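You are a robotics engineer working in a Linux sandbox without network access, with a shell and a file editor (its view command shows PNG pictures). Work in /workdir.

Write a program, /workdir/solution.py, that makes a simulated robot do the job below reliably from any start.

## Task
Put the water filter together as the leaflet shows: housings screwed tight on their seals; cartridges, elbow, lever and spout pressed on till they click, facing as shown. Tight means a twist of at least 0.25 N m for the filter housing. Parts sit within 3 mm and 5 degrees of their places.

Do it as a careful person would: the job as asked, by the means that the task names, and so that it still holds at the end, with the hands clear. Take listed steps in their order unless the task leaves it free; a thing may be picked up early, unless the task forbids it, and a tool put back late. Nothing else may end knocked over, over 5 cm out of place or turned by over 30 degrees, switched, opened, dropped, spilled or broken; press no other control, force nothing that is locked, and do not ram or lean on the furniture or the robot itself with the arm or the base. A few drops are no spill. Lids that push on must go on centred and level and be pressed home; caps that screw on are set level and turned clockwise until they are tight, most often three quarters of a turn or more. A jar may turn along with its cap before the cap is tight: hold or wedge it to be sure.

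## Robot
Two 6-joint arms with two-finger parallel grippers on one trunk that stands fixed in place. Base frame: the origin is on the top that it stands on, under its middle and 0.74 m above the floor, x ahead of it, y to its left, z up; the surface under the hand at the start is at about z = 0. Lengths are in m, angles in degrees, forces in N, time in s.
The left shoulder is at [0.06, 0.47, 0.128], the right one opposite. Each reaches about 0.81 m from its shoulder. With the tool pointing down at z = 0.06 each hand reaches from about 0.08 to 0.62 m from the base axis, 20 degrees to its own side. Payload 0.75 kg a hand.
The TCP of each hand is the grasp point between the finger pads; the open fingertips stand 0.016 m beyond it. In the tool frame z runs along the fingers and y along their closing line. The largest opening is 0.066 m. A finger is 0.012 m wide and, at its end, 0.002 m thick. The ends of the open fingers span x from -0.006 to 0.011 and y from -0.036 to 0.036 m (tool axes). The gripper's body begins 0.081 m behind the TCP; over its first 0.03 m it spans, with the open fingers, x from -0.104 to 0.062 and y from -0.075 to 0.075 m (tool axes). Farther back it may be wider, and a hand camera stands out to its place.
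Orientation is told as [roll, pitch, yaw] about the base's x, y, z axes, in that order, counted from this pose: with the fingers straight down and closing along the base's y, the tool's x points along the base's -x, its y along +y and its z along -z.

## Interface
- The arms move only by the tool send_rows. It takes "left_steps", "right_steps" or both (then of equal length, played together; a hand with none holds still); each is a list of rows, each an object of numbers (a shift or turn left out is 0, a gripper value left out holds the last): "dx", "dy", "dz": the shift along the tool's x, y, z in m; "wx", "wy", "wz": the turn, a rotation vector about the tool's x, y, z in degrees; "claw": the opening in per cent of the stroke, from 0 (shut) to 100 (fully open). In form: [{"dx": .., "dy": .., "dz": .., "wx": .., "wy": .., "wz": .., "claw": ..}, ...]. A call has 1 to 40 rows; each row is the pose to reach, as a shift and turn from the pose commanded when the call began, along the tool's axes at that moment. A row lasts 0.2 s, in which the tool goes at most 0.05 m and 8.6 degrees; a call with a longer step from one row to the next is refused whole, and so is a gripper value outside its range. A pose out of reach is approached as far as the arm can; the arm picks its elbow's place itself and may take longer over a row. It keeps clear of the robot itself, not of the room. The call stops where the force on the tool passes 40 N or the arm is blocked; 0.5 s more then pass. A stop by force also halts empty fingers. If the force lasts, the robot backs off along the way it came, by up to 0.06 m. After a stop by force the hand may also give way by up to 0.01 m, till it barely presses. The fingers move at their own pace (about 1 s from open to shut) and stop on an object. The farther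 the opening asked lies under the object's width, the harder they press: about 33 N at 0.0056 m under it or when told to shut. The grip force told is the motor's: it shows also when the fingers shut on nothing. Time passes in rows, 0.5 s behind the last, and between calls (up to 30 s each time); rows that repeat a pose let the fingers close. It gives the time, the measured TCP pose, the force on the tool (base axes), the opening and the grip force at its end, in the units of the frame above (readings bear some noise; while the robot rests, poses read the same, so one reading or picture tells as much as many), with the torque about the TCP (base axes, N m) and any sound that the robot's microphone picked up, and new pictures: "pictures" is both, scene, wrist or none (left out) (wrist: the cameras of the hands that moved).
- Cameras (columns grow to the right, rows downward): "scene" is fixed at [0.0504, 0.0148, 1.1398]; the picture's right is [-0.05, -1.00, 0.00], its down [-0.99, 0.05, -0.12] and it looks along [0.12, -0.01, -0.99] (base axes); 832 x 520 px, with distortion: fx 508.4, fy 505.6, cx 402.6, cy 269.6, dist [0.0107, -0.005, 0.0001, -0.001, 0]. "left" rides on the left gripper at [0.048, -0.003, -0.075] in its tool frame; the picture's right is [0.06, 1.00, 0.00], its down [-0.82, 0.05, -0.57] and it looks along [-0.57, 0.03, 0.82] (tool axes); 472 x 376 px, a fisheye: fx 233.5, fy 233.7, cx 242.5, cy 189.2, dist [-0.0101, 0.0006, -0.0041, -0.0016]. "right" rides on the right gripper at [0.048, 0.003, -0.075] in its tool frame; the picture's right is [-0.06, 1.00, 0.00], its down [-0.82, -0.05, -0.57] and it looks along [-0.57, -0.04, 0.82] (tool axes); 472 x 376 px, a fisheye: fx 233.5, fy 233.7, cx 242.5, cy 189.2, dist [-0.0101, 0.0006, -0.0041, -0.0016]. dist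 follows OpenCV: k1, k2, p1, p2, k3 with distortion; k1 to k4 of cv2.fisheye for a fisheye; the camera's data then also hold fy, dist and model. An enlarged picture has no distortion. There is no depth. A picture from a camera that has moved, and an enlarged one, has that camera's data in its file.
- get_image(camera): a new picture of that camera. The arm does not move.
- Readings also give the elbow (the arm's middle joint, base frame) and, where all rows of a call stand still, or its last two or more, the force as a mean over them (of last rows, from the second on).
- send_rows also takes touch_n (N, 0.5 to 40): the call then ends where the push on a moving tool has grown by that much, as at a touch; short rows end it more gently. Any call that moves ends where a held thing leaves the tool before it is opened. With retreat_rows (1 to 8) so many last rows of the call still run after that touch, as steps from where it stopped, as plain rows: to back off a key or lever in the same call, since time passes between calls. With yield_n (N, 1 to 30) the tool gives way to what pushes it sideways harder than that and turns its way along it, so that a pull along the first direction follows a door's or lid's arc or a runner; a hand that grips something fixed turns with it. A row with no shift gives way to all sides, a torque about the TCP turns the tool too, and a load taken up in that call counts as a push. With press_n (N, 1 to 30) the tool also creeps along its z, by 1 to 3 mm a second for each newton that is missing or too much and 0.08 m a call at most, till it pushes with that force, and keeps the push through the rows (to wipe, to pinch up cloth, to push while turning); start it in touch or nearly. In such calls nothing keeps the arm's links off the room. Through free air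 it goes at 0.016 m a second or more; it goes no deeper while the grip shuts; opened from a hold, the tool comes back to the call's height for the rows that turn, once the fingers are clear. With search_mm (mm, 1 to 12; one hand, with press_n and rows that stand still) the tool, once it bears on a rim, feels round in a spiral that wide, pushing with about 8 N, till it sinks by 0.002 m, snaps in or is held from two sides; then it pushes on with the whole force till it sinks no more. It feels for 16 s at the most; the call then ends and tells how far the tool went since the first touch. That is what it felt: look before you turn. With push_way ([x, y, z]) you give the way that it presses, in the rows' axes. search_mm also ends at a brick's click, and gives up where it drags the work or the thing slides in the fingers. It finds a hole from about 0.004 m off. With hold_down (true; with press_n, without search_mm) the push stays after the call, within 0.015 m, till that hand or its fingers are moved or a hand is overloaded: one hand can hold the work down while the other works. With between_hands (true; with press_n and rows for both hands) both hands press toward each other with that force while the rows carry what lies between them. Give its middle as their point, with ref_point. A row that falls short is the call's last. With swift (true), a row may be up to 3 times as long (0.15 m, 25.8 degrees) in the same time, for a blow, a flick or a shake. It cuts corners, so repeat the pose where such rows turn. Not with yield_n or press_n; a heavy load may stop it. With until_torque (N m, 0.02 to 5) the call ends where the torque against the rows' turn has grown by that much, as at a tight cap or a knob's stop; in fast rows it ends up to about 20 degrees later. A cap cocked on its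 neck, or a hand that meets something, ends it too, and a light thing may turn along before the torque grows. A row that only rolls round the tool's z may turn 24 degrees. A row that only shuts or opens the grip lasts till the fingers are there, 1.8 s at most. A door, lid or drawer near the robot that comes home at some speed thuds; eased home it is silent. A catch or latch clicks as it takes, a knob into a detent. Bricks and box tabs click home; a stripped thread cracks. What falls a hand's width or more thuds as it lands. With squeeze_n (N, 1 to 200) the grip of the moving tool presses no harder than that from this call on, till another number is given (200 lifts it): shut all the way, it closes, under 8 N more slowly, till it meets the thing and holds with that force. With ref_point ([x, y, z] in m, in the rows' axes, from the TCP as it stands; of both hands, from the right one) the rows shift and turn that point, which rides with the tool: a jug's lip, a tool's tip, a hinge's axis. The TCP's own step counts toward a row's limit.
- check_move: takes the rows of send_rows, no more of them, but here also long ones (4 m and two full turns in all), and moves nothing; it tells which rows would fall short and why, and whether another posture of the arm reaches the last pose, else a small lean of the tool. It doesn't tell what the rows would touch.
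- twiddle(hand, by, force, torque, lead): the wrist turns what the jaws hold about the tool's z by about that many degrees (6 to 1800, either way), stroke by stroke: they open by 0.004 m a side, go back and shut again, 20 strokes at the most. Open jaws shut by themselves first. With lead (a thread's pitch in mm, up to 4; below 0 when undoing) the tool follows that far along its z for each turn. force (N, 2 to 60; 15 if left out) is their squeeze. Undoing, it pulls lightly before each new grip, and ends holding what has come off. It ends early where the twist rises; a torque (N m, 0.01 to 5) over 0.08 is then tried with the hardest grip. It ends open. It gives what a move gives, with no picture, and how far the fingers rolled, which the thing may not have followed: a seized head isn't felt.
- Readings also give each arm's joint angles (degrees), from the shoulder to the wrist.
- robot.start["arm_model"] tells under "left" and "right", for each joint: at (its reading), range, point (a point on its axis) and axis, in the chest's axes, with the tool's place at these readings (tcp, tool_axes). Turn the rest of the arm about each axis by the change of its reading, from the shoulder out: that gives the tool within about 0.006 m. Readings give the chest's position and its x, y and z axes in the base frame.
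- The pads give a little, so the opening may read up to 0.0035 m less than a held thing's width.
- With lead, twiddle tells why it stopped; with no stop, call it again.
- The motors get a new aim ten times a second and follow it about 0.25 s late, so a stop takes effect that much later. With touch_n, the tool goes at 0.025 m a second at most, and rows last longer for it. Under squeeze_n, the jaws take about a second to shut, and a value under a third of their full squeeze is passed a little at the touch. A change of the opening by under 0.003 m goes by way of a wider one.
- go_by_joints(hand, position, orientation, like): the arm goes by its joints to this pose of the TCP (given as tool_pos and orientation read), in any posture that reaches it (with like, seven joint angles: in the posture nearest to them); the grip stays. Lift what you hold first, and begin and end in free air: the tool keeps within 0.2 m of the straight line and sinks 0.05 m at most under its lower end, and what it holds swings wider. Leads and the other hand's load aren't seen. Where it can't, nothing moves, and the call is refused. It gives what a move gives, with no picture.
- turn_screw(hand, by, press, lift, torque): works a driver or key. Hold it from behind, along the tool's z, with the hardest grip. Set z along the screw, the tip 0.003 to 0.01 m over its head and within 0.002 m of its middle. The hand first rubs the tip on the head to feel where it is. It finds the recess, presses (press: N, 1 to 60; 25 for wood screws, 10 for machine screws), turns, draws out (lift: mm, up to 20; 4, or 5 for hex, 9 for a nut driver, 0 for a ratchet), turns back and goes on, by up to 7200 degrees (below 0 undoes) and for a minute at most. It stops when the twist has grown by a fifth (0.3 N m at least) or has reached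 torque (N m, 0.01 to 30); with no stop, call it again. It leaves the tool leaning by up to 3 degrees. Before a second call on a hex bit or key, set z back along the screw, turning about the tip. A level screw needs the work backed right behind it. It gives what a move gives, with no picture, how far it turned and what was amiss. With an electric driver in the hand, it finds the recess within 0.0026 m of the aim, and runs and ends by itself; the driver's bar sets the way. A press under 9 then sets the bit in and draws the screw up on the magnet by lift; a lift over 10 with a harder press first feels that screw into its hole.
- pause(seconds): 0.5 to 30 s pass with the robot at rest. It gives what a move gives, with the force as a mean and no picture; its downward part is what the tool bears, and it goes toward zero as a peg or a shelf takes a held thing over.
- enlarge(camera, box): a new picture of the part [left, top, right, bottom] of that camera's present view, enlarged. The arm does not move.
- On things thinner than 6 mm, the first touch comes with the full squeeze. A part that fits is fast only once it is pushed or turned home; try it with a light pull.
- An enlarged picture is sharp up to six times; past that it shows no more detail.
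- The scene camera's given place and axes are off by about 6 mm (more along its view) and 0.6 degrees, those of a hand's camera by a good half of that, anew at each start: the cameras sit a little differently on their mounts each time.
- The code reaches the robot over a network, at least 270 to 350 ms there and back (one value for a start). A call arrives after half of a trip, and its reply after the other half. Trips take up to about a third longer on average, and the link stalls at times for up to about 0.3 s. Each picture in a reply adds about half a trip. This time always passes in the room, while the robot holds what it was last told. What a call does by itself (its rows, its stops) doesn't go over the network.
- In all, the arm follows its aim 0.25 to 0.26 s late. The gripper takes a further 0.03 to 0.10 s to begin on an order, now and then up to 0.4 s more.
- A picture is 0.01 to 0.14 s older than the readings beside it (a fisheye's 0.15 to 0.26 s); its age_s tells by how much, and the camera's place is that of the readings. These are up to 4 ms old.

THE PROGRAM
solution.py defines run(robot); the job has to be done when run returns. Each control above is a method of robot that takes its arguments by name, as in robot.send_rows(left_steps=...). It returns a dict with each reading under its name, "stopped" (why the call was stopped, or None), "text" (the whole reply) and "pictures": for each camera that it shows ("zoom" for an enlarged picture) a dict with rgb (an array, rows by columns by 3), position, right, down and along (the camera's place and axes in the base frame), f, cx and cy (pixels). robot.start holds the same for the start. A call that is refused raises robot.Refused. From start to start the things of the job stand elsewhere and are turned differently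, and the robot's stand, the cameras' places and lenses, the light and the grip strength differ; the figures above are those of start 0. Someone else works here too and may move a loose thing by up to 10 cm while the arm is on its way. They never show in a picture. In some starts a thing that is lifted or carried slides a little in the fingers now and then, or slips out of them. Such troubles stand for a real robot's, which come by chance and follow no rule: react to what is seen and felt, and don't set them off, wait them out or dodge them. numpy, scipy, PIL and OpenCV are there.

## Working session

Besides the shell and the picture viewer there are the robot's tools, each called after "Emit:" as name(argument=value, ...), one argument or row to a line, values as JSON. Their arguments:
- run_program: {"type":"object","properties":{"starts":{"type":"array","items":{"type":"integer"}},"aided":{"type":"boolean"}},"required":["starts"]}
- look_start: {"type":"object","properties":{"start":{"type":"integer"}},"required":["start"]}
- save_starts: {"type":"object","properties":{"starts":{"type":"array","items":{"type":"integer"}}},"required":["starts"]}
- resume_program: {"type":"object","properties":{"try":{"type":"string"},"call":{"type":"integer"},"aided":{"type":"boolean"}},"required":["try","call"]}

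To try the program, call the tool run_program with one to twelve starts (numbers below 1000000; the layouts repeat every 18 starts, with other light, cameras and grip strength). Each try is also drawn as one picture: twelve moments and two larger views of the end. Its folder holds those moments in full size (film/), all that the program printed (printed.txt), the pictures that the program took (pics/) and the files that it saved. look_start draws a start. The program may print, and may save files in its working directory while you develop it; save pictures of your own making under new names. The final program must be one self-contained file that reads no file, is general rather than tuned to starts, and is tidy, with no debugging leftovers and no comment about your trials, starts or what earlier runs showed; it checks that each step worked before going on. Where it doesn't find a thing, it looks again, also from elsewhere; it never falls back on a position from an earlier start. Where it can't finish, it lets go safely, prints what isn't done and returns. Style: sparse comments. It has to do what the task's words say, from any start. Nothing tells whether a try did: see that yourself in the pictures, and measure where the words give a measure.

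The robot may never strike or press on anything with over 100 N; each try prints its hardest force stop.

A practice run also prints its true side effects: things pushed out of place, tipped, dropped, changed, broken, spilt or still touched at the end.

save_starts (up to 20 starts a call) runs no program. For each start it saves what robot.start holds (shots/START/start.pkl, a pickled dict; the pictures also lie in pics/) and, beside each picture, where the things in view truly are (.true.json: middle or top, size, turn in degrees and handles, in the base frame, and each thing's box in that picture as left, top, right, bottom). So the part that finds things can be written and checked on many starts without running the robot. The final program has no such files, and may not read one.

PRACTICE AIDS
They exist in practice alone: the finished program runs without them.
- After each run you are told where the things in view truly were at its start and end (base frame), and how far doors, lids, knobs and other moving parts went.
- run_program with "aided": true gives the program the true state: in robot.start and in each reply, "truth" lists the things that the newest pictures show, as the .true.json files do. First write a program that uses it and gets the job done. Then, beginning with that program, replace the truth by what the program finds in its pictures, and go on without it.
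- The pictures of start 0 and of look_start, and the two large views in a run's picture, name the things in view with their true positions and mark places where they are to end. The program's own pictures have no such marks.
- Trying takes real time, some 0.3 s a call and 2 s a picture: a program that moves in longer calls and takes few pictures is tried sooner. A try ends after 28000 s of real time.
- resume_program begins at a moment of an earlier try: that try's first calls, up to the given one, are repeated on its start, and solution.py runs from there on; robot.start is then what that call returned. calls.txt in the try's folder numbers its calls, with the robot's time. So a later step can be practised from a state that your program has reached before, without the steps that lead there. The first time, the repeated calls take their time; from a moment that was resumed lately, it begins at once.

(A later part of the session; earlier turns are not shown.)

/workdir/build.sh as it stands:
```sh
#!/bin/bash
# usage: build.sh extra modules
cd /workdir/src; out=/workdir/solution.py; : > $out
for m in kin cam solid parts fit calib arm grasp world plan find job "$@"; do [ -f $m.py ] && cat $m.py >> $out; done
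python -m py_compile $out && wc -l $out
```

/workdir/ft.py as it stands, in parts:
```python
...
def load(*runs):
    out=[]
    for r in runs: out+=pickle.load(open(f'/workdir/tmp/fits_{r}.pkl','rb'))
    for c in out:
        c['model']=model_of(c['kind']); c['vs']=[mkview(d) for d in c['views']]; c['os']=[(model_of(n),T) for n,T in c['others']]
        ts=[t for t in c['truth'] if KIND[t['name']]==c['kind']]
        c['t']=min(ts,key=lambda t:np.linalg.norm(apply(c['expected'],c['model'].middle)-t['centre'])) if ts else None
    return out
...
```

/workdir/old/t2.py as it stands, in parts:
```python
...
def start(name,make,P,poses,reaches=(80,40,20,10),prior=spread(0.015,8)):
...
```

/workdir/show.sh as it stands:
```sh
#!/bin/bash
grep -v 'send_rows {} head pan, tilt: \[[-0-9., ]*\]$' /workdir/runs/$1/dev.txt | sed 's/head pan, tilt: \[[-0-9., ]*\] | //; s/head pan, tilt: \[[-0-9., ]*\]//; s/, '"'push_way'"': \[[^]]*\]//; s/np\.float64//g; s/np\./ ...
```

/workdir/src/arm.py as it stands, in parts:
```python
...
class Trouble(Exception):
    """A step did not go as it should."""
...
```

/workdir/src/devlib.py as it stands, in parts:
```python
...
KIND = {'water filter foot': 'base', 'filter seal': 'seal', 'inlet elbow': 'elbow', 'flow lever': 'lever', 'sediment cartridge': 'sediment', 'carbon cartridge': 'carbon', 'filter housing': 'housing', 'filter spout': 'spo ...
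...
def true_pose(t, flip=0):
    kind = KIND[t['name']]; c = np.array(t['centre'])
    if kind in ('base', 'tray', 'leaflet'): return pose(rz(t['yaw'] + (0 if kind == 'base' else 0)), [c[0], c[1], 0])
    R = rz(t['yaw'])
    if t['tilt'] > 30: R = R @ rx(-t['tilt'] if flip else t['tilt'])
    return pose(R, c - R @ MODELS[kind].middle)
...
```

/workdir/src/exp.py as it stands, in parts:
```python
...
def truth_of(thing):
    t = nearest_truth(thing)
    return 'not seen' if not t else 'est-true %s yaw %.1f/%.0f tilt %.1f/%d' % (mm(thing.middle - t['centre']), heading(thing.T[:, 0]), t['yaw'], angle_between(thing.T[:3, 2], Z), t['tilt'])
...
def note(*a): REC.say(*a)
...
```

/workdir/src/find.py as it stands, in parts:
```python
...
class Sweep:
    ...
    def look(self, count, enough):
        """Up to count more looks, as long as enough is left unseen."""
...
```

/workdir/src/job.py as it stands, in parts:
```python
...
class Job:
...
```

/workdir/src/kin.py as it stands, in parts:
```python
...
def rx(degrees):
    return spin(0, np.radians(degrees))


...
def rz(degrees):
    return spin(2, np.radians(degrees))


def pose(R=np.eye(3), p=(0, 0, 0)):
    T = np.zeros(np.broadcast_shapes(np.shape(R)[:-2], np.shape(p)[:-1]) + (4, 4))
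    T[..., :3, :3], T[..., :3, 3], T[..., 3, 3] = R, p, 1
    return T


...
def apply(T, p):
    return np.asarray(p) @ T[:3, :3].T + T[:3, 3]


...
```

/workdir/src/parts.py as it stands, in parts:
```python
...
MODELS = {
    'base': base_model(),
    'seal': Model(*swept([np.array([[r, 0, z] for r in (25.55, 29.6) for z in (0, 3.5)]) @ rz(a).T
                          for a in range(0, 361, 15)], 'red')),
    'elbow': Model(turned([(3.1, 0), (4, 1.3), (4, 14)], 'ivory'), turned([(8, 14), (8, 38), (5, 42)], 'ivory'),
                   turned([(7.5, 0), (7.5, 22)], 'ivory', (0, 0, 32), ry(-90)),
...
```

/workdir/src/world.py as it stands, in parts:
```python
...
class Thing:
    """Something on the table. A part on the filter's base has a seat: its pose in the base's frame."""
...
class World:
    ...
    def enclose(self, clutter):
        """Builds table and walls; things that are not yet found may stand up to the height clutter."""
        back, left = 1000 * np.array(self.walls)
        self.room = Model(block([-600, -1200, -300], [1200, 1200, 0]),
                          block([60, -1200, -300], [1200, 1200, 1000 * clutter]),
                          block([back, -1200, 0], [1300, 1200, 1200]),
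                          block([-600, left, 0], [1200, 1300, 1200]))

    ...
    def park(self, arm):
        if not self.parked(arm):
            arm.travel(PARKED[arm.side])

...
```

```bash
cd /workdir && cat src/plan.py src/world.py src/exp6.py src/exp7.py src/exp.py src/devlib.py; cat fv.py
```

```text
# ---- Planning

class Stop:
    """A pose where a part may be taken or left, with the cost and the postures of each grasp there."""

    def __init__(self, world, thing, T, rise=0.04, penalty=0.0, wary=True, rough=False):
        self.T, self.penalty, self.cost, self.q, grasps = T, penalty, {}, {}, GRASPS[thing.kind]
        for side in SHOULDER:
            self.cost[side], self.q[side] = grasp_costs(side, T, grasps, rise, world.fixed(thing), rough)
            self.cost[side] += (grasps.cost / 2 + wary * world.spoilt[side, thing.kind])[:, None]

    def keep_to(self, arm):
        """Leaves only the grasp that an arm has now."""
        for side in SHOULDER:
            self.cost[side][:], self.q[side][:] = np.inf, arm.q
        self.cost[arm.side][arm.row] = 0


class Move:
    """The best way for one hand to take a part from one stop to another."""

    def __init__(self, thing, start, end):
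        self.thing, self.end, self.cost = thing, end, np.inf
        for side in SHOULDER:
            q0, q1 = start.q[side][:, :, None], end.q[side][:, None]
            cost = start.cost[side][:, :, None] + end.cost[side][:, None]
            cost = np.where(np.isfinite(cost), cost + 0.1 * np.linalg.norm((q0 - q1)[..., 0, :], axis=-1), np.inf)
            k, i, j = np.unravel_index(np.argmin(cost), cost.shape)
            if cost[k, i, j] + end.penalty < self.cost:
                self.cost, self.side, self.row = cost[k, i, j] + end.penalty, side, k
                self.pick, self.place = start.q[side][k, i], end.q[side][k, j]


def free_spots(world, thing, count, rests=None):
    """Poses in which a part can rest on the open table."""
    scene, found = [(ROBOT_STAND, pose()), *world.scenery(thing)], []
    rests = rests or 2 * RESTS[thing.kind] + FALLEN[thing.kind]
    for _ in range(40 * count):
        spot = pose(rz(world.rng.uniform(0, 360)), world.rng.uniform([0.1, -0.38, 0], [0.52, 0.38, 0]))
        T = spot @ rests[world.rng.integers(len(rests))]
        balls = skin_balls(thing.model, T)[:, :3]
        if distances(balls, scene, np.full(len(balls), 0.03)).min() > 0.022:
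            found.append(T)
        if len(found) == count:
            break
    return found


def first_move(world, thing, goals):
    """The first move on the cheapest way to one of the goals, by way of the table if need be."""
    stops = [Stop(world, thing, thing.T, rough=True), *goals]
    for arm in world.arms.values():
        if arm.held is thing:
            stops[0].keep_to(arm)
    best = min((Move(thing, stops[0], goal) for goal in goals), key=lambda move: move.cost)
    total, planned, thing.way = best.cost, thing.way, []
    for bearable in (4, 8, np.inf, np.inf):
        if total < bearable:
            break
        stops += [Stop(world, thing, T, penalty=2 + 2 * (T[2, 2] < thing.T[2, 2] - 0.5), wary=False, rough=bearable > 4)
                  for T in free_spots(world, thing, 30) + planned]
        each = np.array([np.concatenate([stop.cost[side].min(1) for side in SHOULDER]) for stop in stops])
        cost = (each[:, None] + each).min(2) + [stop.penalty + 0.3 for stop in stops]
        totals, before = dijkstra(np.where(np.isfinite(cost), cost, 0), indices=0, return_predecessors=True)
        n = 1 + np.argmin(totals[1:1 + len(goals)])
        total = totals[n]
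        if np.isfinite(total):
            way = [n]
            while before[way[-1]]:
                way.append(before[way[-1]])
            best, thing.way = Move(thing, stops[0], stops[way[-1]]), [stops[k].T for k in way[1:-1]]
    return best if np.isfinite(total) else None


class Stroke:
    """The best grasp to turn a seated part with, and how far it goes toward an angle (degrees, about z)."""

    def __init__(self, world, thing, angle):
        self.thing, self.cost = thing, np.inf
        turns = np.linspace(0, angle, int(abs(angle) / 15.01) + 2)
        stops = [Stop(world, thing, thing.T @ pose(rz(a)), 0.004) for a in turns[:1 if thing.kind in ROUND else None]]
        for side in SHOULDER:
            if thing.kind in ROUND:
                cost, q = (np.array([np.roll(x[side], round(-a / 15), 1) for a in turns])
                           for x in (stops[0].cost, stops[0].q))
            else:
                cost, q = np.array([stop.cost[side] for stop in stops]), np.array([stop.q[side] for stop in stops])
            cost[1:][~(np.abs(np.diff(q[..., 0, :], axis=0)).max(-1) < 0.6)] = np.inf
            cost = np.maximum.accumulate(cost)[1:] + 1.5 * (len(turns) - 1) / np.arange(1, len(turns))[:, None, None]
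            cost += 9 * (GRASPS[thing.kind].width > 0.05)[:, None]
            n, k, i = np.unravel_index(np.argmin(cost), cost.shape)
            if cost[n, k, i] < self.cost:
                self.cost, self.side, self.row, self.angle, self.pick = cost[n, k, i], side, k, turns[n + 1], q[0, k, i]
        if np.isinf(self.cost):
            raise Trouble('no hand can turn the %s' % thing.kind)


# ---- The world as the robot knows it

PARKED = {'left': np.radians([-12, -42, 100, 0, 75, 0]), 'right': np.radians([12, -42, 100, 0, 75, 0])}
CLUTTER = 0.175
HAND_CAMERA = np.array([0.048, 0, -0.075])


class Thing:
    """Something on the table. A part on the filter's base has a seat: its pose in the base's frame."""

    def __init__(self, kind, T):
        self.kind, self.model, self.T, self.seat = kind, MODELS[kind], T, None
        self.doubt, self.unsure, self.way = spread(0.003, 3), False, []

    @property
    def middle(self):
        return apply(self.T, self.model.middle)

    @property
    def corners(self):
        return apply(self.T, self.model.corners)

    def refine(self, view, others, scatter, starts=5):
        """Fits the thing in a view, whose own error is scatter, and takes over a good fit."""
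        S, rng = self.doubt + scatter, np.random.default_rng(0)
        fit = Fit([view], self.model, self.T, S, others)
        for _ in range(starts - 1):
            if fit.score < 0.85 and fit.count:
                start = nudged(self.T, 1.3 * np.linalg.cholesky(S) @ rng.normal(size=6), self.middle)
                other = Fit([view], self.model, self.T, S, others, start)
                fit = max(fit, other, key=lambda f: f.score - f.surprise / 200)
        fit.good = fit.score > 0.45 and fit.count > 20 and fit.surprise < 30
        if fit.good:
            K = self.doubt @ np.linalg.inv(S)
            self.T, self.doubt = nudged(self.T, K @ fit.miss, self.middle), self.doubt - K @ (S - fit.doubt) @ K.T
        if self.kind == 'spout':
            self.T = raised(self.T, max(0, -self.corners[:, 2].min()))
        return fit


class World:
    def __init__(self, robot):
        self.robot, self.calibration = robot, Calibration()
        self.readings = {side: Reading(side, robot.start) for side in SHOULDER}
        self.arms = {side: Arm(self, side) for side in SHOULDER}
        self.things, self.gains, self.sounds, self.rng = [], {}, [], np.random.default_rng(0)
        self.spoilt = {(side, kind): np.zeros(len(GRASPS[kind].G)) for side in SHOULDER for kind in GRASPS}
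        self.spot, self.walls, self.refuted, self.begun = 0.3 * X, (0.6, 0.58), [], False
        self.enclose(CLUTTER)

    def enclose(self, clutter):
        """Builds table and walls; things that are not yet found may stand up to the height clutter."""
        back, left = 1000 * np.array(self.walls)
        self.room = Model(block([-600, -1200, -300], [1200, 1200, 0]),
                          block([60, -1200, -300], [1200, 1200, 1000 * clutter]),
                          block([back, -1200, 0], [1300, 1200, 1200]),
                          block([-600, left, 0], [1200, 1300, 1200]))

    def call(self, name, **arguments):
        try:
            reply = getattr(self.robot, name)(**arguments)
        except self.robot.Refused as refusal:
            raise Trouble('a call was refused: %s' % refusal)
        for side in SHOULDER:
            if side + '_tool_pos' in reply:
                self.readings[side] = Reading(side, reply)
        self.sounds += re.findall('snap|click|pop|crack|thud', str(reply.get('heard', '')))
        return reply

    def other(self, arm):
        return next(other for other in self.arms.values() if other is not arm)

    def all(self, kind):
        return [thing for thing in self.things if thing.kind == kind]

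    def forget(self, thing):
        """Takes a thing for mistaken, so that other matches come first when it is sought again."""
        self.things.remove(thing)
        self.refuted.append((thing.kind, thing.middle))

    def scenery(self, *without):
        base = self.calibration.base()
        for thing in self.things:
            if thing.kind == 'base' or thing.seat is not None:
                thing.T = base if thing.seat is None else base @ thing.seat
        for arm in self.arms.values():
            if arm.held:
                arm.held.T = arm.T @ arm.grip
        return [(thing.model, thing.T) for thing in self.things if thing not in without]

    def fixed(self, *without):
        return [(self.room, pose()), (ROBOT_STAND, pose()), *self.scenery(*without)]

    def obstacles(self, arm, *without):
        return self.fixed(arm.held, *without) + self.other(arm).body()

    def parked(self, arm):
        return np.abs(arm.q - PARKED[arm.side]).max() < 0.15

    def park(self, arm):
        if not self.parked(arm):
            arm.travel(PARKED[arm.side])

    def view(self, picture, side, scale=1.0):
        view = View(picture, self.gains[side], self.readings[side], scale)
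        view.T = self.calibration.camera(view)
        view.blockers = [piece for arm in self.arms.values() for piece in arm.body()]
        return view

    def look(self, side):
        picture, = self.call('get_image', camera=side)['pictures'].values()
        self.gains[side] = balance(picture['rgb'], self.gains.get(side))
        return self.view(picture, side)

    def zoom(self, view, points, margin=12):
        """An enlarged picture of some points, no finer than the models are."""
        uv, size = view.project(points), np.array(view.rgb.shape[1::-1])
        lo, hi = np.clip(uv.min(0) - margin, 0, size - 40), np.clip(uv.max(0) + margin, 40, size)
        short = np.maximum(0, size / 6 - (hi - lo)) / 2
        box = np.r_[np.maximum(lo - short, 0), np.minimum(hi + short, size)].astype(int).tolist()
        picture = self.call('enlarge', camera=view.side, box=box)['pictures']['zoom']
        pixel = np.linalg.norm(np.mean(points, 0) - view.T[:3, 3]) / picture['f']
        return self.view(picture, view.side, min(1.0, pixel / 0.0002))

    def vantage(self, arm, points, distance, lean, without=(), dislike=None):
        """A posture from which a hand's camera sees most of the points, with room around the arm, or None."""
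        count, uniform = 2000, self.rng.uniform
        R = rz(uniform(0, 360, count)) @ ry(uniform(*lean, count)) @ DOWN @ rz(uniform(0, 360, count)) @ ry(16)
        eyes = np.mean(points, 0) - uniform(*distance, (count, 1)) * (R @ ry(-16) @ Z)
        tools = pose(R, eyes - R @ HAND_CAMERA)
        q = postures(arm.side, tools)[0]
        cost = strain(q) + 9 * (q[:, 4] < 0.25) + 0.25 * np.linalg.norm((q - arm.q) * [1, 1, 1, 0.7, 0.7, 0.5], axis=1)
        cost += dislike(q, eyes) if dislike else 0
        order = np.argsort(np.nan_to_num(cost, nan=np.inf))[:600]
        order = order[cost[order] < 9]
        if len(order):
            order = order[clearance(arm.side, q[order], arm.balls(), self.obstacles(arm), 0.04) > 0.035][:60]
        scene = self.scenery(*without) + self.other(arm).body() + [(ROBOT_STAND, pose())]
        for k in order:
            depth = cast([*scene, (arm.body()[0][0], tools[k])], eyes[k], unit(points - eyes[k]))[0]
            cost[k] += 4 * np.mean(depth < np.linalg.norm(points - eyes[k], axis=1) - 0.004)
        return q[order[np.argmin(cost[order])]] if len(order) else None

    def go_to_see(self, arm, *what, **how):
        q = self.vantage(arm, *what, **how)
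        if q is None:
            raise Trouble('the %s hand has no place to look from' % arm.side)
        arm.travel(q)

    def sight_base(self, views):
        base, = self.all('base')
        return self.calibration.learn(views, self.calibration.base, base.model, spread(0.0005, 0.2), self.scenery(base))

    def follow_base(self, views):
        """Sights the base, allowing for more and more of a shift as long as it is in view but does not match."""
        for shift, turn in ((0.001, 0.3), (0.005, 2), (0.012, 5)):
            self.calibration.loosen_base(shift, turn)
            fit = self.sight_base(views)
            if fit.good or fit.count < 80:
                break
        return fit

    def sight_fingers(self, view):
        blockers, view.blockers = view.blockers, []
        self.calibration.learn([view], lambda x: self.calibration.tool(view.reading, x),
                               hand_model(round(view.reading.width, 4)), spread(0.0007, 0.2))
        view.blockers = blockers

    def calibrate(self, arm):
        """Learns an arm's errors from steep, near looks at the base from different sides."""
        been = []

        def dislike(q, eyes):
            folded = np.linalg.norm(chain(arm.side, q)[4][:, :2, 3] - SHOULDER[arm.side][:2], axis=1) < 0.2
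            return 9 * folded + sum(2 * ramp(np.linalg.norm(q - old, axis=1), 2, 0) for old in been)

        for _ in range(8):
            self.go_to_see(arm, apply(self.calibration.base(), BASE_MARKS), (0.26, 0.36), (0, 40), dislike=dislike)
            view = self.look(arm.side)
            fit = self.sight_base([view])
            if fit.good:
                been.append(arm.q)
                if len(been) in (1, 3):
                    self.sight_fingers(view)
                note('cal', arm.side, round(fit.score, 2), fit.count, dg(self.calibration.zeros(arm.side)))  #dev
            if len(been) == 4:
                return
        raise Trouble('the %s hand\'s camera does not find the base' % arm.side)
def dev_steps(steps): return steps[-1:]
def seat_all(world):
    for step in [Step(*s) for s in STEPS[:-1]]:
        thing = Thing(step.kind, world.calibration.base() @ step.seat); thing.seat = step.seat; world.things.append(thing)
_fb = find_base
def find_base(world):
    world.robot.get_image(camera='scene')
    ts = list(REC.known.values())
    b = [t for t in ts if KIND[t['name']] == 'base'][0]
    world.things.append(Thing('base', true_pose(b))); world.calibration.put_base(true_pose(b))
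    if any(KIND[t['name']] == 'housing' and t['centre'][2] > 0.1 for t in ts): seat_all(world)
_ts = take_stock
def take_stock(world, spots=()):
    if spots: return _ts(world, spots)
    done = any(t.seat is not None for t in world.things)
    for arm in world.arms.values(): world.park(arm)
    world.robot.get_image(camera='scene')
    for t in REC.known.values():
        kind = KIND[t['name']]
        if kind in ('tray', 'leaflet', 'spout') or not done and kind != 'base':
            if kind == 'spout': T = pose(rz(t['yaw'])) @ pose(rx(2)); T = pose(p=t['centre'] - apply(T, MODELS[kind].middle)) @ T
            else: T = true_pose(t)
            world.things.append(Thing(kind, T))
    if not world.all('leaflet'): world.things.append(Thing('leaflet', pose(rz(-90), (0.565, -0.031, 0))))
    world.walls = (0.66, 0.58)
    if not world.all('spout'): _ts(world)
    if not done: seat_all(world)
    world.enclose(0)
Job.holds = lambda self, step: True
_measure = Job.measure
MISS = []
def _m(self, arm, step, socket, slip, thorough):
    base = _measure(self, arm, step, socket, slip, thorough)
    t = nearest_truth(arm.held); b = [t for t in REC.seen if KIND[t['name']] == 'base']
    if t and b: note('    ERR', mm(apply(inv(base), arm.held.middle) - apply(inv(true_pose(b[0])), t['centre'])), 'slid', pg(gap(inv(arm.grip), GRASPS[arm.held.kind].G[arm.row, 0], arm.pinch)))
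    return pose(p=MISS[0]) @ base if MISS else base
Job.measure = _m
ATTEMPTS = 3
_p7 = Job.prepare
def _p(self):
    _p7(self); rng = np.random.default_rng(int(abs(REC.start['left_tool_pos'][0]) * 1e4))
    MISS.append(rz(rng.uniform(0, 360)) @ X * 0.0045)
Job.prepare = _p
_gi = Job.goes_in
def _g(self, arm, aim, entry):
    r = _gi(self, arm, aim, entry); self.world.look(self.world.other(arm).side)
    note('    IN?', r, 'forced' if MISS else '', true_seat(arm.held), 'grip', REC.forces[arm.side + '_grasp_force']); MISS.clear()
    return r
Job.goes_in = _g


def nearest_truth(thing):
    ts = [t for t in REC.known.values() if KIND[t['name']] == thing.kind]
    return min(ts, key=lambda t: np.linalg.norm(thing.middle - t['centre'])) if ts else None
def truth_of(thing):
    t = nearest_truth(thing)
    return 'not seen' if not t else 'est-true %s yaw %.1f/%.0f tilt %.1f/%d' % (mm(thing.middle - t['centre']), heading(thing.T[:, 0]), t['yaw'], angle_between(thing.T[:3, 2], Z), t['tilt'])
def true_seat(thing):
    t = nearest_truth(thing); b = [t for t in REC.seen if KIND[t['name']] == 'base']
    if not t or not b: return 'not seen'
    return 'TRUE mid %s yaw %.0f tilt %d' % (mm(apply(inv(true_pose(b[0])), t['centre'])), (t['yaw'] - b[0]['yaw'] + 180) % 360 - 180, t['tilt'])
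def force_of(arm): return 'F %s T %s' % (np.round(REC.forces[arm.side + '_wrist_force']).astype(int).tolist(), REC.forces[arm.side + '_wrist_torque'])
def note(*a): REC.say(*a)
def snap(tag, view, world, *things):
    cv2.imwrite('o%04d_%s.jpg' % (REC.n, tag), overlay(view, [(t.model, t.T) for t in things], others=[(t.model, t.T) for t in world.things if t not in things])[..., ::-1])

def keep_views(world, views, tag='views', what=None, **more):
    extra = dict(more, walls=world.walls, spot=world.spot, index=world.things.index(getattr(what, 'held', what)) if what else None, grip=getattr(what, 'grip', None), row=getattr(what, 'row', None), tool=getattr(what, 'T', None), seen=REC.seen, x=world.calibration.x, P=world.calibration.P, readings={s: (r.q, r.width, r.T) for s, r in world.readings.items()}, held={s: a.held and (world.things.index(a.held), a.grip, a.row) for s, a in world.arms.items()}, unsure=[t.unsure for t in world.things])
    pickle.dump(([(v.rgb, world.gains[v.side], v.side, v.T, v.f, v.fy, v.centre, v.fisheye, v.k, [T for m, T in v.blockers]) for v in views], [(t.kind, t.T, t.seat) for t in world.things], list(REC.known.values()), extra), open('%s%04d.pkl' % (tag, REC.n), 'wb'))
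def dev_drop(arm, step): pass
def dev_steps(steps): return steps
main = run
def run(robot):
    global REC
    REC = R = Recorder(robot)
    try:
        main(R)
    except Exception:
        import traceback; R.say(traceback.format_exc()); print(traceback.format_exc()[-500:])
    R.say('END cpu', time.process_time())
import pickle, time, os, sys
KIND = {'water filter foot': 'base', 'filter seal': 'seal', 'inlet elbow': 'elbow', 'flow lever': 'lever', 'sediment cartridge': 'sediment', 'carbon cartridge': 'carbon', 'filter housing': 'housing', 'filter spout': 'spout', 'grey cartridge tray': 'tray', 'grey housing tray': 'tray', 'filter leaflet': 'leaflet'}
def overlay(view, items, scale=1, crop=None, col=(0, 255, 0), others=()):
    im = cv2.resize(view.rgb, None, fx=scale, fy=scale, interpolation=cv2.INTER_CUBIC)
    allp = [np.zeros((0, 2))]
    for k, (model, T) in enumerate(items):
        p, uv, n, a, b = contour(view, model, T, [it for j, it in enumerate(items) if j != k] + list(others))
        allp.append(uv)
        for u in uv:
            cv2.circle(im, tuple(np.round(((u + 0.5) * scale - 0.5) * 8).astype(int)), 5, col, -1, cv2.LINE_AA, 3)
    if crop is not None:
        uv = np.vstack(allp)
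        if len(uv):
            lo = np.maximum(0, (uv.min(0) - crop) * scale).astype(int); hi = ((uv.max(0) + crop) * scale).astype(int)
            im = im[lo[1]:hi[1], lo[0]:hi[0]]
    return im
def true_pose(t, flip=0):
    kind = KIND[t['name']]; c = np.array(t['centre'])
    if kind in ('base', 'tray', 'leaflet'): return pose(rz(t['yaw'] + (0 if kind == 'base' else 0)), [c[0], c[1], 0])
    R = rz(t['yaw'])
    if t['tilt'] > 30: R = R @ rx(-t['tilt'] if flip else t['tilt'])
    return pose(R, c - R @ MODELS[kind].middle)
def mm(v): return np.round(np.asarray(v) * 1000, 1).tolist()
def dg(v): return np.round(np.degrees(v), 1).tolist()
def pg(g): return '%s %s' % (mm(g[:3]), dg(g[3:]))
LIMIT = 3000
class Recorder:
    def __init__(self, robot):
        self.robot, self.start, self.Refused, self.n, self.truth = robot, robot.start, robot.Refused, 0, {}
        self.seen, self.known = [], {}; self.f = open('log.pkl', 'wb'); self.log = open('dev.txt', 'w'); self.keep('start', {}, robot.start)
    def say(self, *a):
        print('[%d %.0fs]' % (self.n - 1, self.t), *a, file=self.log, flush=True)
    def keep(self, name, args, r):
        d = {k: v for k, v in r.items() if k not in ('pictures', 'arm_model')}; d['pics'] = {}
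        self.t = r.get('t', getattr(self, 't', 0))
        for c, p in (r.get('pictures') or {}).items():
            n = 'p%04d_%s.png' % (self.n, c); cv2.imwrite(n, p['rgb'][..., ::-1], [cv2.IMWRITE_PNG_COMPRESSION, 1])
            d['pics'][c] = dict({k: v for k, v in p.items() if k != 'rgb'}, file=n)
        if r.get('pictures') and r.get('truth'):
            self.seen = r['truth']
            for t in self.seen:
                same = [k for k, o in self.known.items() if k[0] == t['name'] and o not in self.seen]
                two = t['name'] in ('filter seal', 'filter housing'); same.sort(key=lambda k: np.linalg.norm(np.subtract(self.known[k]['centre'], t['centre'])))
                have = sum(k[0] == t['name'] for k in self.known)
                if t in self.known.values(): continue
                self.known[same[0] if same and (have > two or np.linalg.norm(np.subtract(self.known[same[0]]['centre'], t['centre'])) < 0.02) else (t['name'], have)] = t
        d.update(call=name, args=args, cpu=time.process_time()); pickle.dump(d, self.f); self.f.flush(); self.n += 1; self.last = r
        if 'left_wrist_force' in r: self.forces = r
        if name in ('send_rows', 'twiddle', 'go_by_joints'):
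            extra = [l for l in r['text'].split('\n') if not l.startswith(('t:', 'left_', 'right_', 'chest', 'left joints', 'right joints', 'truth', 'picture', 'head pan', 'stops so far')) and l.strip()]
            if extra: self.say(name, {k: v for k, v in args.items() if 'steps' not in k}, ' | '.join(extra)[:420])
    def __getattr__(self, name):
        def call(**args):
            if self.t > LIMIT: raise RuntimeError('dev time limit')
            r = getattr(self.robot, name)(**args); self.keep(name, args, r); return r
        return call
# offline helpers for the survey views
from dev import *
def note(*a):
    if VERBOSE: print(*a)
VERBOSE = True; EXTRA = {}
def snap(*a): pass
def keep_views(*a): pass
def load_views(path):
    raw, things, truth, *more = pickle.load(open(path, 'rb')); EXTRA.clear(); EXTRA.update(*more)
    views = []
    for rgb, gain, side, T, f, fy, centre, fisheye, k, bl in raw:
        v = View.__new__(View)
        v.rgb, v.side, v.T, v.f, v.fy, v.centre, v.fisheye, v.k = rgb, side, T, f, fy, centre, fisheye, k
        g = gain if len(bl) == 6 and not any(r[7] for r in raw) else balance(rgb, gain) if fisheye else g
        v.image = rgb.astype(np.float32) * np.float32(g)
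        ms = [hand_model(0.066)], [hand_model(0.066), FOREARM, UPPER_ARM]
        ms = ms[1] * 2 if len(bl) == 6 else ms[0] + ms[1] if side == 'left' else ms[1] + ms[0]
        v.blockers = list(zip(ms, bl)); views.append(v)
    return views, things, truth
class FakeWorld:
    def __init__(s, things):
        s.things = []; s.refuted = []; s.walls = (0.56, 0.58); s.arms = {}
        for kind, T, seat in things:
            t = Thing(kind, T); t.seat = seat; s.things.append(t)
    def all(s, kind): return [t for t in s.things if t.kind == kind]
    def scenery(s, *without): return [(t.model, t.T) for t in s.things if t not in without]
def truth_of(thing):
    ts = [t for t in TRUTH if KIND[t['name']] == thing.kind]
    if not ts: return 'not seen'
    t = min(ts, key=lambda t: np.linalg.norm(thing.middle - t['centre']))
    return 'est-true %s yaw %.1f/%.0f tilt %.1f/%d' % (mm(thing.middle - t['centre']), heading(thing.T[:, 0]), t['yaw'], angle_between(thing.T[:3, 2], Z), t['tilt'])
class Stub:
    class Refused(Exception): pass
def log_views(run, upto=10**6):
    log = load_log(run); r = Stub(); r.start = log[0]; w = World(r); out = []; truth = {}
    for n, d in enumerate(log[:upto + 1]):
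        for side in SHOULDER:
            if side + '_tool_pos' in d: w.readings[side] = Reading(side, d)
        if n and d['pics']:
            (c, p), = d['pics'].items(); p = load_pic(run, p); side = d['args']['camera']
            if c != 'zoom': w.gains[side] = balance(p['rgb'], w.gains.get(side))
            out.append(w.view(p, side))
        if d['pics']:
            for t in d.get('truth') or []: truth[t['name'], tuple(t['centre'])] = t
    return w, out, list(truth.values())
class FakeReading:
    def __init__(s, side, q, width, T): s.side, s.q, s.width, s.T = side, q, width, T
_START = pickle.load(open('/workdir/shots/0/start.pkl', 'rb'))
def load_state(path):
    """A World (without robot), its views and the truth from a file of keep_views."""
    views, things, truth = load_views(path); e = dict(EXTRA)
    r = Stub(); r.start = _START; w = World(r)
    w.calibration.x, w.calibration.P, w.walls, w.spot = e['x'], e['P'], e['walls'], e['spot']
    for (kind, T, seat), u in zip(things, e['unsure']):
        t = Thing(kind, T); t.seat, t.unsure = seat, u; w.things.append(t)
    for side, v in e['readings'].items():
        w.readings[side] = FakeReading(side, *v)
        if e['held'][side]:
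            a = w.arms[side]; i, a.grip, a.row = e['held'][side]; a.held = w.things[i]
    for v in views:
        if len(v.blockers) == 6:
            for k, side in ((0, 'left'), (3, 'right')): v.blockers[k] = hand_model(round(w.readings[side].width, 4)), v.blockers[k][1]
    w.enclose(0); w.begun = True; TRUTH[:] = truth
    return w, views, e
TRUTH = []
import dev as _dev
_dev.note, _dev.snap, _dev.keep_views, _dev.truth_of = note, snap, keep_views, truth_of
```

```bash
cd /workdir && cat > src/exp8.py <<'EOF'
# lay_aside test: one step, three forced troubles while the part is held
PICK = []
def dev_steps(steps):
    k = int(round(abs(REC.start['left_tool_pos'][0]) * 1e4)) % 6
    PICK.append([8, 2, 3, 4, 0, 6][k]); note('STEP', steps[PICK[0]].name)
    return steps[PICK[0]:PICK[0] + 1]
def seat_all(world): pass
_insert, COUNT = Job.insert, []
def _i(self, arm, step, *a):
    COUNT.append(1)
    if len(COUNT) <= 3 or step.kind == 'housing': raise Trouble('forced')
    return _insert(self, arm, step, *a)
Job.insert = _i
_la = Job.lay_aside
def _l(self, arm):
    thing = arm.held; note('LAY', thing.kind)
    _la(self, arm); self.world.look(arm.side); note('LAID', truth_of(thing))
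Job.lay_aside = _l
_do = Job.do
def _d(self, step):
    global ATTEMPTS
    ATTEMPTS = 3 if step.kind == 'housing' else 6
    return _do(self, step)
Job.do = _d
def take_stock(world, spots=()):
    if spots: return
    for arm in world.arms.values(): world.park(arm)
    world.robot.get_image(camera='scene')
    for t in REC.known.values():
        kind = KIND[t['name']]
        if kind != 'base':
            if kind == 'spout': T = pose(rz(t['yaw'])) @ pose(rx(2)); T = pose(p=t['centre'] - apply(T, MODELS[kind].middle)) @ T
            else: T = true_pose(t)
            world.things.append(Thing(kind, T))
    world.walls = (0.66, 0.58)
    world.enclose(0)
EOF
./build.sh devlib exp exp6 exp8 && python - <<'EOF'
import pickle,glob
for k in range(18):
    try:
        s=pickle.load(open('shots/%d/start.pkl'%k,'rb')); print(k, int(round(abs(s['left_tool_pos'][0])*1e4))%6)
    except Exception as e: print(k,e)
EOF
```

```text
2329 /workdir/solution.py
0 0
1 0
2 0
3 4
4 1
5 2
6 5
7 5
8 1
9 4
10 4
11 0
12 0
13 5
14 4
15 5
16 0
17 2
```

Emit:
run_program(
  starts=[0,3,4,5,6],
  aided=true,
)

```text
start 0: the program ran to its end; ended at 358 s after 118 calls; force stops 0; side effects: none; picture: runs/032_start0/film.png
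truly, at the start (base frame, m): water filter foot middle [0.301, 0.024, 0.03], turned 94.0 degrees; filter seal middle [0.262, 0.412, 0.015], turned 92.0 degrees; filter seal middle [0.267, 0.302, 0.015], turned 92.0 degrees; inlet elbow middle [0.322, 0.174, 0.008], turned -122.0 degrees; flow lever middle [0.161, -0.283, 0.013], turned 96.0 degrees; sediment cartridge middle [0.447, 0.073, 0.05], turned -136.0 degrees; carbon cartridge middle [0.39, 0.468, 0.054], turned -57.0 degrees; filter housing middle [0.233, -0.2, 0.076], turned 58.0 degrees; filter housing middle [0.555, -0.262, 0.072], turned 119.0 degrees; filter spout middle [0.38, -0.274, 0.088], turned -99.0 degrees; grey cartridge tray middle [0.34, 0.36, 0.01], turned -88.0 degrees; grey housing tray middle [0.316, -0.264, 0.01], turned -99.0 degrees; filter leaflet middle [0.625, 0.06, 0.133], turned -90.0 degrees
truly, at the end (base frame, m): water filter foot middle [0.301, 0.024, 0.03], turned 94.0 degrees; filter seal middle [0.262, 0.412, 0.015], turned 92.0 degrees; filter seal middle [0.267, 0.302, 0.015], turned 92.0 degrees; inlet elbow middle [0.322, 0.174, 0.008], turned -122.0 degrees; flow lever middle [0.161, -0.283, 0.013], turned 96.0 degrees; sediment cartridge middle [0.447, 0.073, 0.05], turned -136.0 degrees; carbon cartridge middle [0.39, 0.468, 0.054], turned -57.0 degrees; filter housing middle [0.233, -0.2, 0.076], turned 58.0 degrees; filter housing middle [0.555, -0.262, 0.072], turned 119.0 degrees; filter spout middle [0.376, 0.029, 0.117], turned 94.0 degrees; grey cartridge tray middle [0.34, 0.36, 0.01], turned -88.0 degrees; grey housing tray middle [0.316, -0.264, 0.01], turned -99.0 degrees
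spout: forced
spout: forced
spout: forced
The filter is put together.

start 3: the program ran to its end; ended at 235 s after 80 calls; force stops 0; side effects: none; picture: runs/032_start3/film.png
truly, at the start (base frame, m): water filter foot middle [0.336, -0.035, 0.03], turned -92.0 degrees; filter seal middle [0.282, 0.335, 0.015], turned 90.0 degrees; filter seal middle [0.282, 0.225, 0.015], turned 90.0 degrees; inlet elbow middle [0.478, 0.006, 0.008], turned -83.0 degrees; flow lever middle [0.18, -0.128, 0.012], turned 95.0 degrees; sediment cartridge middle [0.423, 0.373, 0.054], turned -43.0 degrees; carbon cartridge middle [0.038, 0.233, 0.05], turned 116.0 degrees; filter housing middle [0.467, -0.165, 0.072], turned 13.0 degrees; filter housing middle [0.265, -0.31, 0.076], turned 12.0 degrees; filter spout middle [0.409, -0.385, 0.088], turned -81.0 degrees; grey cartridge tray middle [0.357, 0.28, 0.01], turned -90.0 degrees; filter leaflet middle [0.625, -0.04, 0.133], turned -90.0 degrees; grey housing tray middle [0.345, -0.395, 0.01], turned -81.0 degrees
truly, at the end (base frame, m): water filter foot middle [0.336, -0.035, 0.03], turned -92.0 degrees; filter seal middle [0.276, 0.336, 0.015], turned 93.0 degrees; filter seal middle [0.368, 0.014, 0.034], turned 93.0 degrees; inlet elbow middle [0.478, 0.006, 0.008], turned -83.0 degrees; flow lever middle [0.18, -0.128, 0.012], turned 95.0 degrees; sediment cartridge middle [0.413, 0.384, 0.054], turned -38.0 degrees; carbon cartridge middle [0.038, 0.233, 0.05], turned 116.0 degrees; filter housing middle [0.467, -0.165, 0.072], turned 13.0 degrees; filter housing middle [0.265, -0.31, 0.076], turned 12.0 degrees; filter spout middle [0.409, -0.385, 0.088], turned -81.0 degrees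; grey housing tray middle [0.345, -0.395, 0.01], turned -81.0 degrees; grey cartridge tray middle [0.354, 0.286, 0.01], turned -87.0 degrees
first seal: forced
first seal: forced
first seal: forced
first seal: there is no place to put the seal down
The filter is put together.

start 4: the program ran to its end; ended at 80 s after 26 calls; force stops 0; side effects: none; picture: runs/032_start4/film.png
truly, at the start (base frame, m): water filter foot middle [0.315, -0.034, 0.03], turned -92.0 degrees; filter seal middle [0.202, 0.372, 0.015], turned 88.0 degrees; filter seal middle [0.198, 0.262, 0.015], turned 88.0 degrees; inlet elbow middle [0.302, 0.192, 0.013], turned -176.0 degrees; flow lever middle [0.19, -0.354, 0.016], turned 163.0 degrees; sediment cartridge middle [0.461, 0.338, 0.05], turned 107.0 degrees; carbon cartridge middle [0.179, 0.051, 0.05], turned 107.0 degrees; filter housing middle [0.489, -0.298, 0.072], turned -104.0 degrees; filter housing middle [0.215, -0.22, 0.076], turned 57.0 degrees; filter spout middle [0.351, -0.314, 0.088], turned -93.0 degrees; filter leaflet middle [0.575, 0.01, 0.133], turned -90.0 degrees; grey housing tray middle [0.286, -0.31, 0.01], turned -93.0 degrees; grey cartridge tray middle [0.275, 0.314, 0.01], turned -92.0 degrees
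truly, at the end (base frame, m): water filter foot middle [0.315, -0.034, 0.03], turned -92.0 degrees; filter seal middle [0.202, 0.372, 0.015], turned 88.0 degrees; filter seal middle [0.198, 0.262, 0.015], turned 88.0 degrees; inlet elbow middle [0.302, 0.192, 0.013], turned -176.0 degrees; flow lever middle [0.19, -0.354, 0.016], turned 163.0 degrees; sediment cartridge middle [0.461, 0.338, 0.05], turned 107.0 degrees; carbon cartridge middle [0.179, 0.051, 0.05], turned 107.0 degrees; filter housing middle [0.489, -0.298, 0.072], turned -104.0 degrees; filter housing middle [0.215, -0.22, 0.076], turned 57.0 degrees; filter spout middle [0.351, -0.314, 0.088], turned -93.0 degrees; grey cartridge tray middle [0.275, 0.314, 0.01], turned -92.0 degrees; grey housing tray middle [0.286, -0.31, 0.01], turned -93.0 degrees
elbow: the elbow is not where it was
elbow: no elbow can be brought to its place
elbow: no elbow can be brought to its place
elbow: no elbow can be brought to its place
elbow: no elbow can be brought to its place
elbow: no elbow can be brought to its place
Stopped: the elbow failed too often.
Not done: elbow.

start 5: the program ran to its end; ended at 282 s after 107 calls; force stops 0; side effects: none; picture: runs/032_start5/film.png
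truly, at the start (base frame, m): water filter foot middle [0.24, 0.062, 0.03], turned -91.0 degrees; filter seal middle [0.22, 0.38, 0.015], turned 90.0 degrees; filter seal middle [0.22, 0.27, 0.015], turned 90.0 degrees; inlet elbow middle [0.377, 0.036, 0.008], turned 48.0 degrees; flow lever middle [0.231, -0.117, 0.012], turned 146.0 degrees; sediment cartridge middle [0.365, 0.384, 0.054], turned -39.0 degrees; carbon cartridge middle [0.366, 0.523, 0.05], turned 116.0 degrees; filter housing middle [0.394, -0.055, 0.072], turned -130.0 degrees; filter housing middle [0.359, -0.409, 0.076], turned 138.0 degrees; filter spout middle [0.333, -0.308, 0.088], turned -90.0 degrees; filter leaflet middle [0.575, 0.01, 0.133], turned -90.0 degrees; grey cartridge tray middle [0.295, 0.325, 0.01], turned -90.0 degrees; grey housing tray middle [0.268, -0.308, 0.01], turned -90.0 degrees
truly, at the end (base frame, m): water filter foot middle [0.24, 0.062, 0.03], turned -91.0 degrees; filter seal middle [0.22, 0.38, 0.015], turned 90.0 degrees; filter seal middle [0.22, 0.27, 0.015], turned 90.0 degrees; inlet elbow middle [0.377, 0.036, 0.008], turned 48.0 degrees; flow lever middle [0.178, -0.009, 0.052], turned -90.0 degrees; sediment cartridge middle [0.365, 0.384, 0.054], turned -39.0 degrees; carbon cartridge middle [0.366, 0.523, 0.05], turned 116.0 degrees; filter housing middle [0.394, -0.055, 0.072], turned -130.0 degrees; filter housing middle [0.359, -0.409, 0.076], turned 138.0 degrees; filter spout middle [0.333, -0.308, 0.088], turned -90.0 degrees; grey cartridge tray middle [0.295, 0.325, 0.01], turned -90.0 degrees; grey housing tray middle [0.268, -0.308, 0.01], turned -90.0 degrees
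lever: forced
lever: forced
lever: forced
The filter is put together.

start 6: the program ran to its end; ended at 201 s after 56 calls; force stops 0; side effects: none; picture: runs/032_start6/film.png
truly, at the start (base frame, m): water filter foot middle [0.419, -0.07, 0.03], turned -86.0 degrees; filter seal middle [0.254, 0.368, 0.015], turned 90.0 degrees; filter seal middle [0.254, 0.258, 0.015], turned 90.0 degrees; inlet elbow middle [0.381, 0.318, 0.012], turned -155.0 degrees; flow lever middle [0.521, -0.417, 0.012], turned -160.0 degrees; sediment cartridge middle [0.119, 0.112, 0.05], turned -67.0 degrees; carbon cartridge middle [0.296, -0.002, 0.05], turned 99.0 degrees; filter housing middle [0.214, -0.145, 0.072], turned -106.0 degrees; filter housing middle [0.385, -0.288, 0.076], turned -169.0 degrees; filter spout middle [0.391, -0.355, 0.088], turned -92.0 degrees; grey housing tray middle [0.326, -0.353, 0.01], turned -92.0 degrees; filter leaflet middle [0.624, -0.061, 0.133], turned -90.0 degrees; grey cartridge tray middle [0.329, 0.312, 0.01], turned -90.0 degrees
truly, at the end (base frame, m): water filter foot middle [0.419, -0.07, 0.03], turned -86.0 degrees; filter seal middle [0.254, 0.368, 0.015], turned 90.0 degrees; filter seal middle [0.254, 0.258, 0.015], turned 90.0 degrees; inlet elbow middle [0.381, 0.318, 0.012], turned -155.0 degrees; flow lever middle [0.521, -0.417, 0.012], turned -160.0 degrees; sediment cartridge middle [0.119, 0.112, 0.05], turned -67.0 degrees; carbon cartridge middle [0.296, -0.002, 0.05], turned 99.0 degrees; filter housing middle [0.183, -0.083, 0.072], turned -173.0 degrees; filter housing middle [0.385, -0.288, 0.076], turned -169.0 degrees; filter spout middle [0.391, -0.355, 0.088], turned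 -92.0 degrees; grey housing tray middle [0.326, -0.353, 0.01], turned -92.0 degrees; grey cartridge tray middle [0.329, 0.312, 0.01], turned -90.0 degrees
first housing: forced
first housing: forced
first housing: forced
Stopped: the first housing failed too often.
Not done: first housing.
```

```bash
cd /workdir; for k in 0 3 4 5 6; do echo == $k; ./show.sh 032_start$k | grep -E 'STEP|PLAN|TROUBLE|DONE|LAY|LAID|sight|send_rows' | cut -c1-220; done
```

```text
== 0
[0 0s] STEP spout
[23 68s] PLAN spout right True 3.05 row 382 lean 46 45 yaw 0
[26 76s]   sight spout 0.86 423 [-2.1,1.6,-1.6] [-0.5,0.3,-0.5] est-true [-2.0,1.6,-1.5] yaw -99.5/-99 tilt 1.9/2
[31 82s]   sight spout 0.82 334 [-0.3,2.3,-0.5] [1.9,0.7,0.9] est-true [-2.3,3.9,-2.0] yaw -98.6/-99 tilt 1.5/2
[38 107s] TROUBLE forced
[41 122s] PLAN spout right True 2.52 row 382 lean 47 45 yaw 0
[43 136s] TROUBLE forced
[46 150s] PLAN spout right True 4.52 row 382 lean 47 45 yaw 0
[48 170s] TROUBLE forced
[50 180s] LAY spout
[59 213s] LAID est-true [-29.4,5.7,8.5] yaw 147.2/144 tilt 0.3/17
[69 237s] PLAN spout left True 1.28 row 172 lean 26 45 yaw 0
[72 258s]   sight spout 0.51 308 [4.8,3.3,-3.4] [0.2,-2.2,-1.2] est-true [0.3,4.3,3.5] yaw -171.9/-170 tilt 68.6/72
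[77 264s]   sight spout 0.52 232 [-3.9,-0.8,-0.0] [0.8,-4.6,0.2] est-true [-3.6,3.4,9.2] yaw -171.4/-170 tilt 64.1/72
[108 331s] send_rows {} heard: snap
[114 336s] DONE spout
== 3
[0 0s] STEP first seal
[22 66s] PLAN first seal left True 0.4 row 2 lean 0 0 yaw -0
[25 72s]   sight seal 0.96 492 [1.4,-3.6,-0.6] [-0.5,0.2,-3.6] est-true [1.4,-3.6,-0.5] yaw 86.5/90 tilt 0.5/0
[32 81s]   sight seal 0.97 473 [0.0,-0.4,0.5] [0.3,0.1,0.2] est-true [1.4,-4.0,-0.0] yaw 41.7/90 tilt 0.4/0
[39 100s] TROUBLE forced
[42 114s] PLAN first seal left True 1.51 row 2 lean 47 0 yaw -0
[44 124s] TROUBLE forced
[47 137s] PLAN first seal left True 3.51 row 2 lean 47 0 yaw -0
[49 149s] TROUBLE forced
[51 155s] LAY seal
[51 155s] TROUBLE there is no place to put the seal down
[52 176s] PLAN first seal left True 10.51 row 2 lean 47 0 yaw -0
[78 223s] DONE first seal
== 4
[0 0s] STEP elbow
[22 67s] PLAN elbow left True 3.14 row 35 lean 37 60 yaw 60
[25 73s]   sight elbow 0.44 236 [9.0,-1.4,2.3] [-0.5,-0.8,-0.2] est-true [0.0,0.0,0.0] yaw -176.0/-176 tilt 97.0/97
[25 73s] TROUBLE the elbow is not where it was
[26 80s] TROUBLE no elbow can be brought to its place
[26 80s] TROUBLE no elbow can be brought to its place
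[26 80s] TROUBLE no elbow can be brought to its place
[26 80s] TROUBLE no elbow can be brought to its place
[26 80s] TROUBLE no elbow can be brought to its place
== 5
[0 0s] STEP lever
[23 68s] PLAN lever right True 0.21 row 36 lean 0 0 yaw 0
[26 74s]   sight lever 0.99 221 [-3.0,3.2,-2.8] [0.9,0.3,1.3] est-true [-2.9,3.1,-2.6] yaw 147.3/146 tilt 1.0/0
[31 80s]   sight lever 0.99 220 [-0.5,0.1,-0.6] [-0.5,0.4,-0.1] est-true [-3.4,3.3,-3.2] yaw 147.2/146 tilt 0.8/0
[36 98s] TROUBLE forced
[39 113s] PLAN lever right True 1.23 row 36 lean 47 0 yaw 0
[41 126s] TROUBLE forced
[44 141s] PLAN lever right True 3.23 row 36 lean 47 0 yaw 0
[46 154s] TROUBLE forced
[48 161s] LAY lever
[55 179s] LAID est-true [-3.1,4.9,-0.4] yaw -118.0/-119 tilt 0.4/0
[65 200s] PLAN lever right True 1.5 row 34 lean 0 0 yaw 0
[69 213s]   sight lever 0.97 217 [1.1,0.1,-0.6] [-0.1,-0.4,-0.1] est-true [1.2,3.3,-6.8] yaw -118.2/-119 tilt 0.5/0
[76 223s]   sight lever 0.99 217 [-0.7,-0.2,0.1] [0.0,0.2,0.1] est-true [0.5,3.1,-6.7] yaw -118.2/-119 tilt 0.4/0
[98 265s] send_rows {} heard: snap
[104 269s] DONE lever
== 6
[0 0s] STEP first housing
[23 77s] PLAN first housing left True 0.62 row 13 lean 45 45 yaw 0
[26 87s]   sight housing 0.89 294 [-12.4,3.2,-1.2] [-0.1,-0.2,-4.0] est-true [-12.3,3.1,-1.1] yaw -110.0/-106 tilt 0.2/0
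[30 91s]   sight housing 0.96 304 [-0.2,0.8,0.2] [0.1,0.0,1.2] est-true [-12.5,4.0,-0.9] yaw 116.2/-106 tilt 0.2/0
[35 106s] TROUBLE forced
[38 120s] PLAN first housing left True 1.55 row 13 lean 47 45 yaw 0
[40 132s] TROUBLE forced
[42 144s] PLAN first housing left True 3.55 row 13 lean 47 45 yaw 0
[44 156s] TROUBLE forced
[45 160s] LAY housing
[55 194s] LAID est-true [-13.9,5.1,0.6] yaw 48.7/-173 tilt 1.0/0
```

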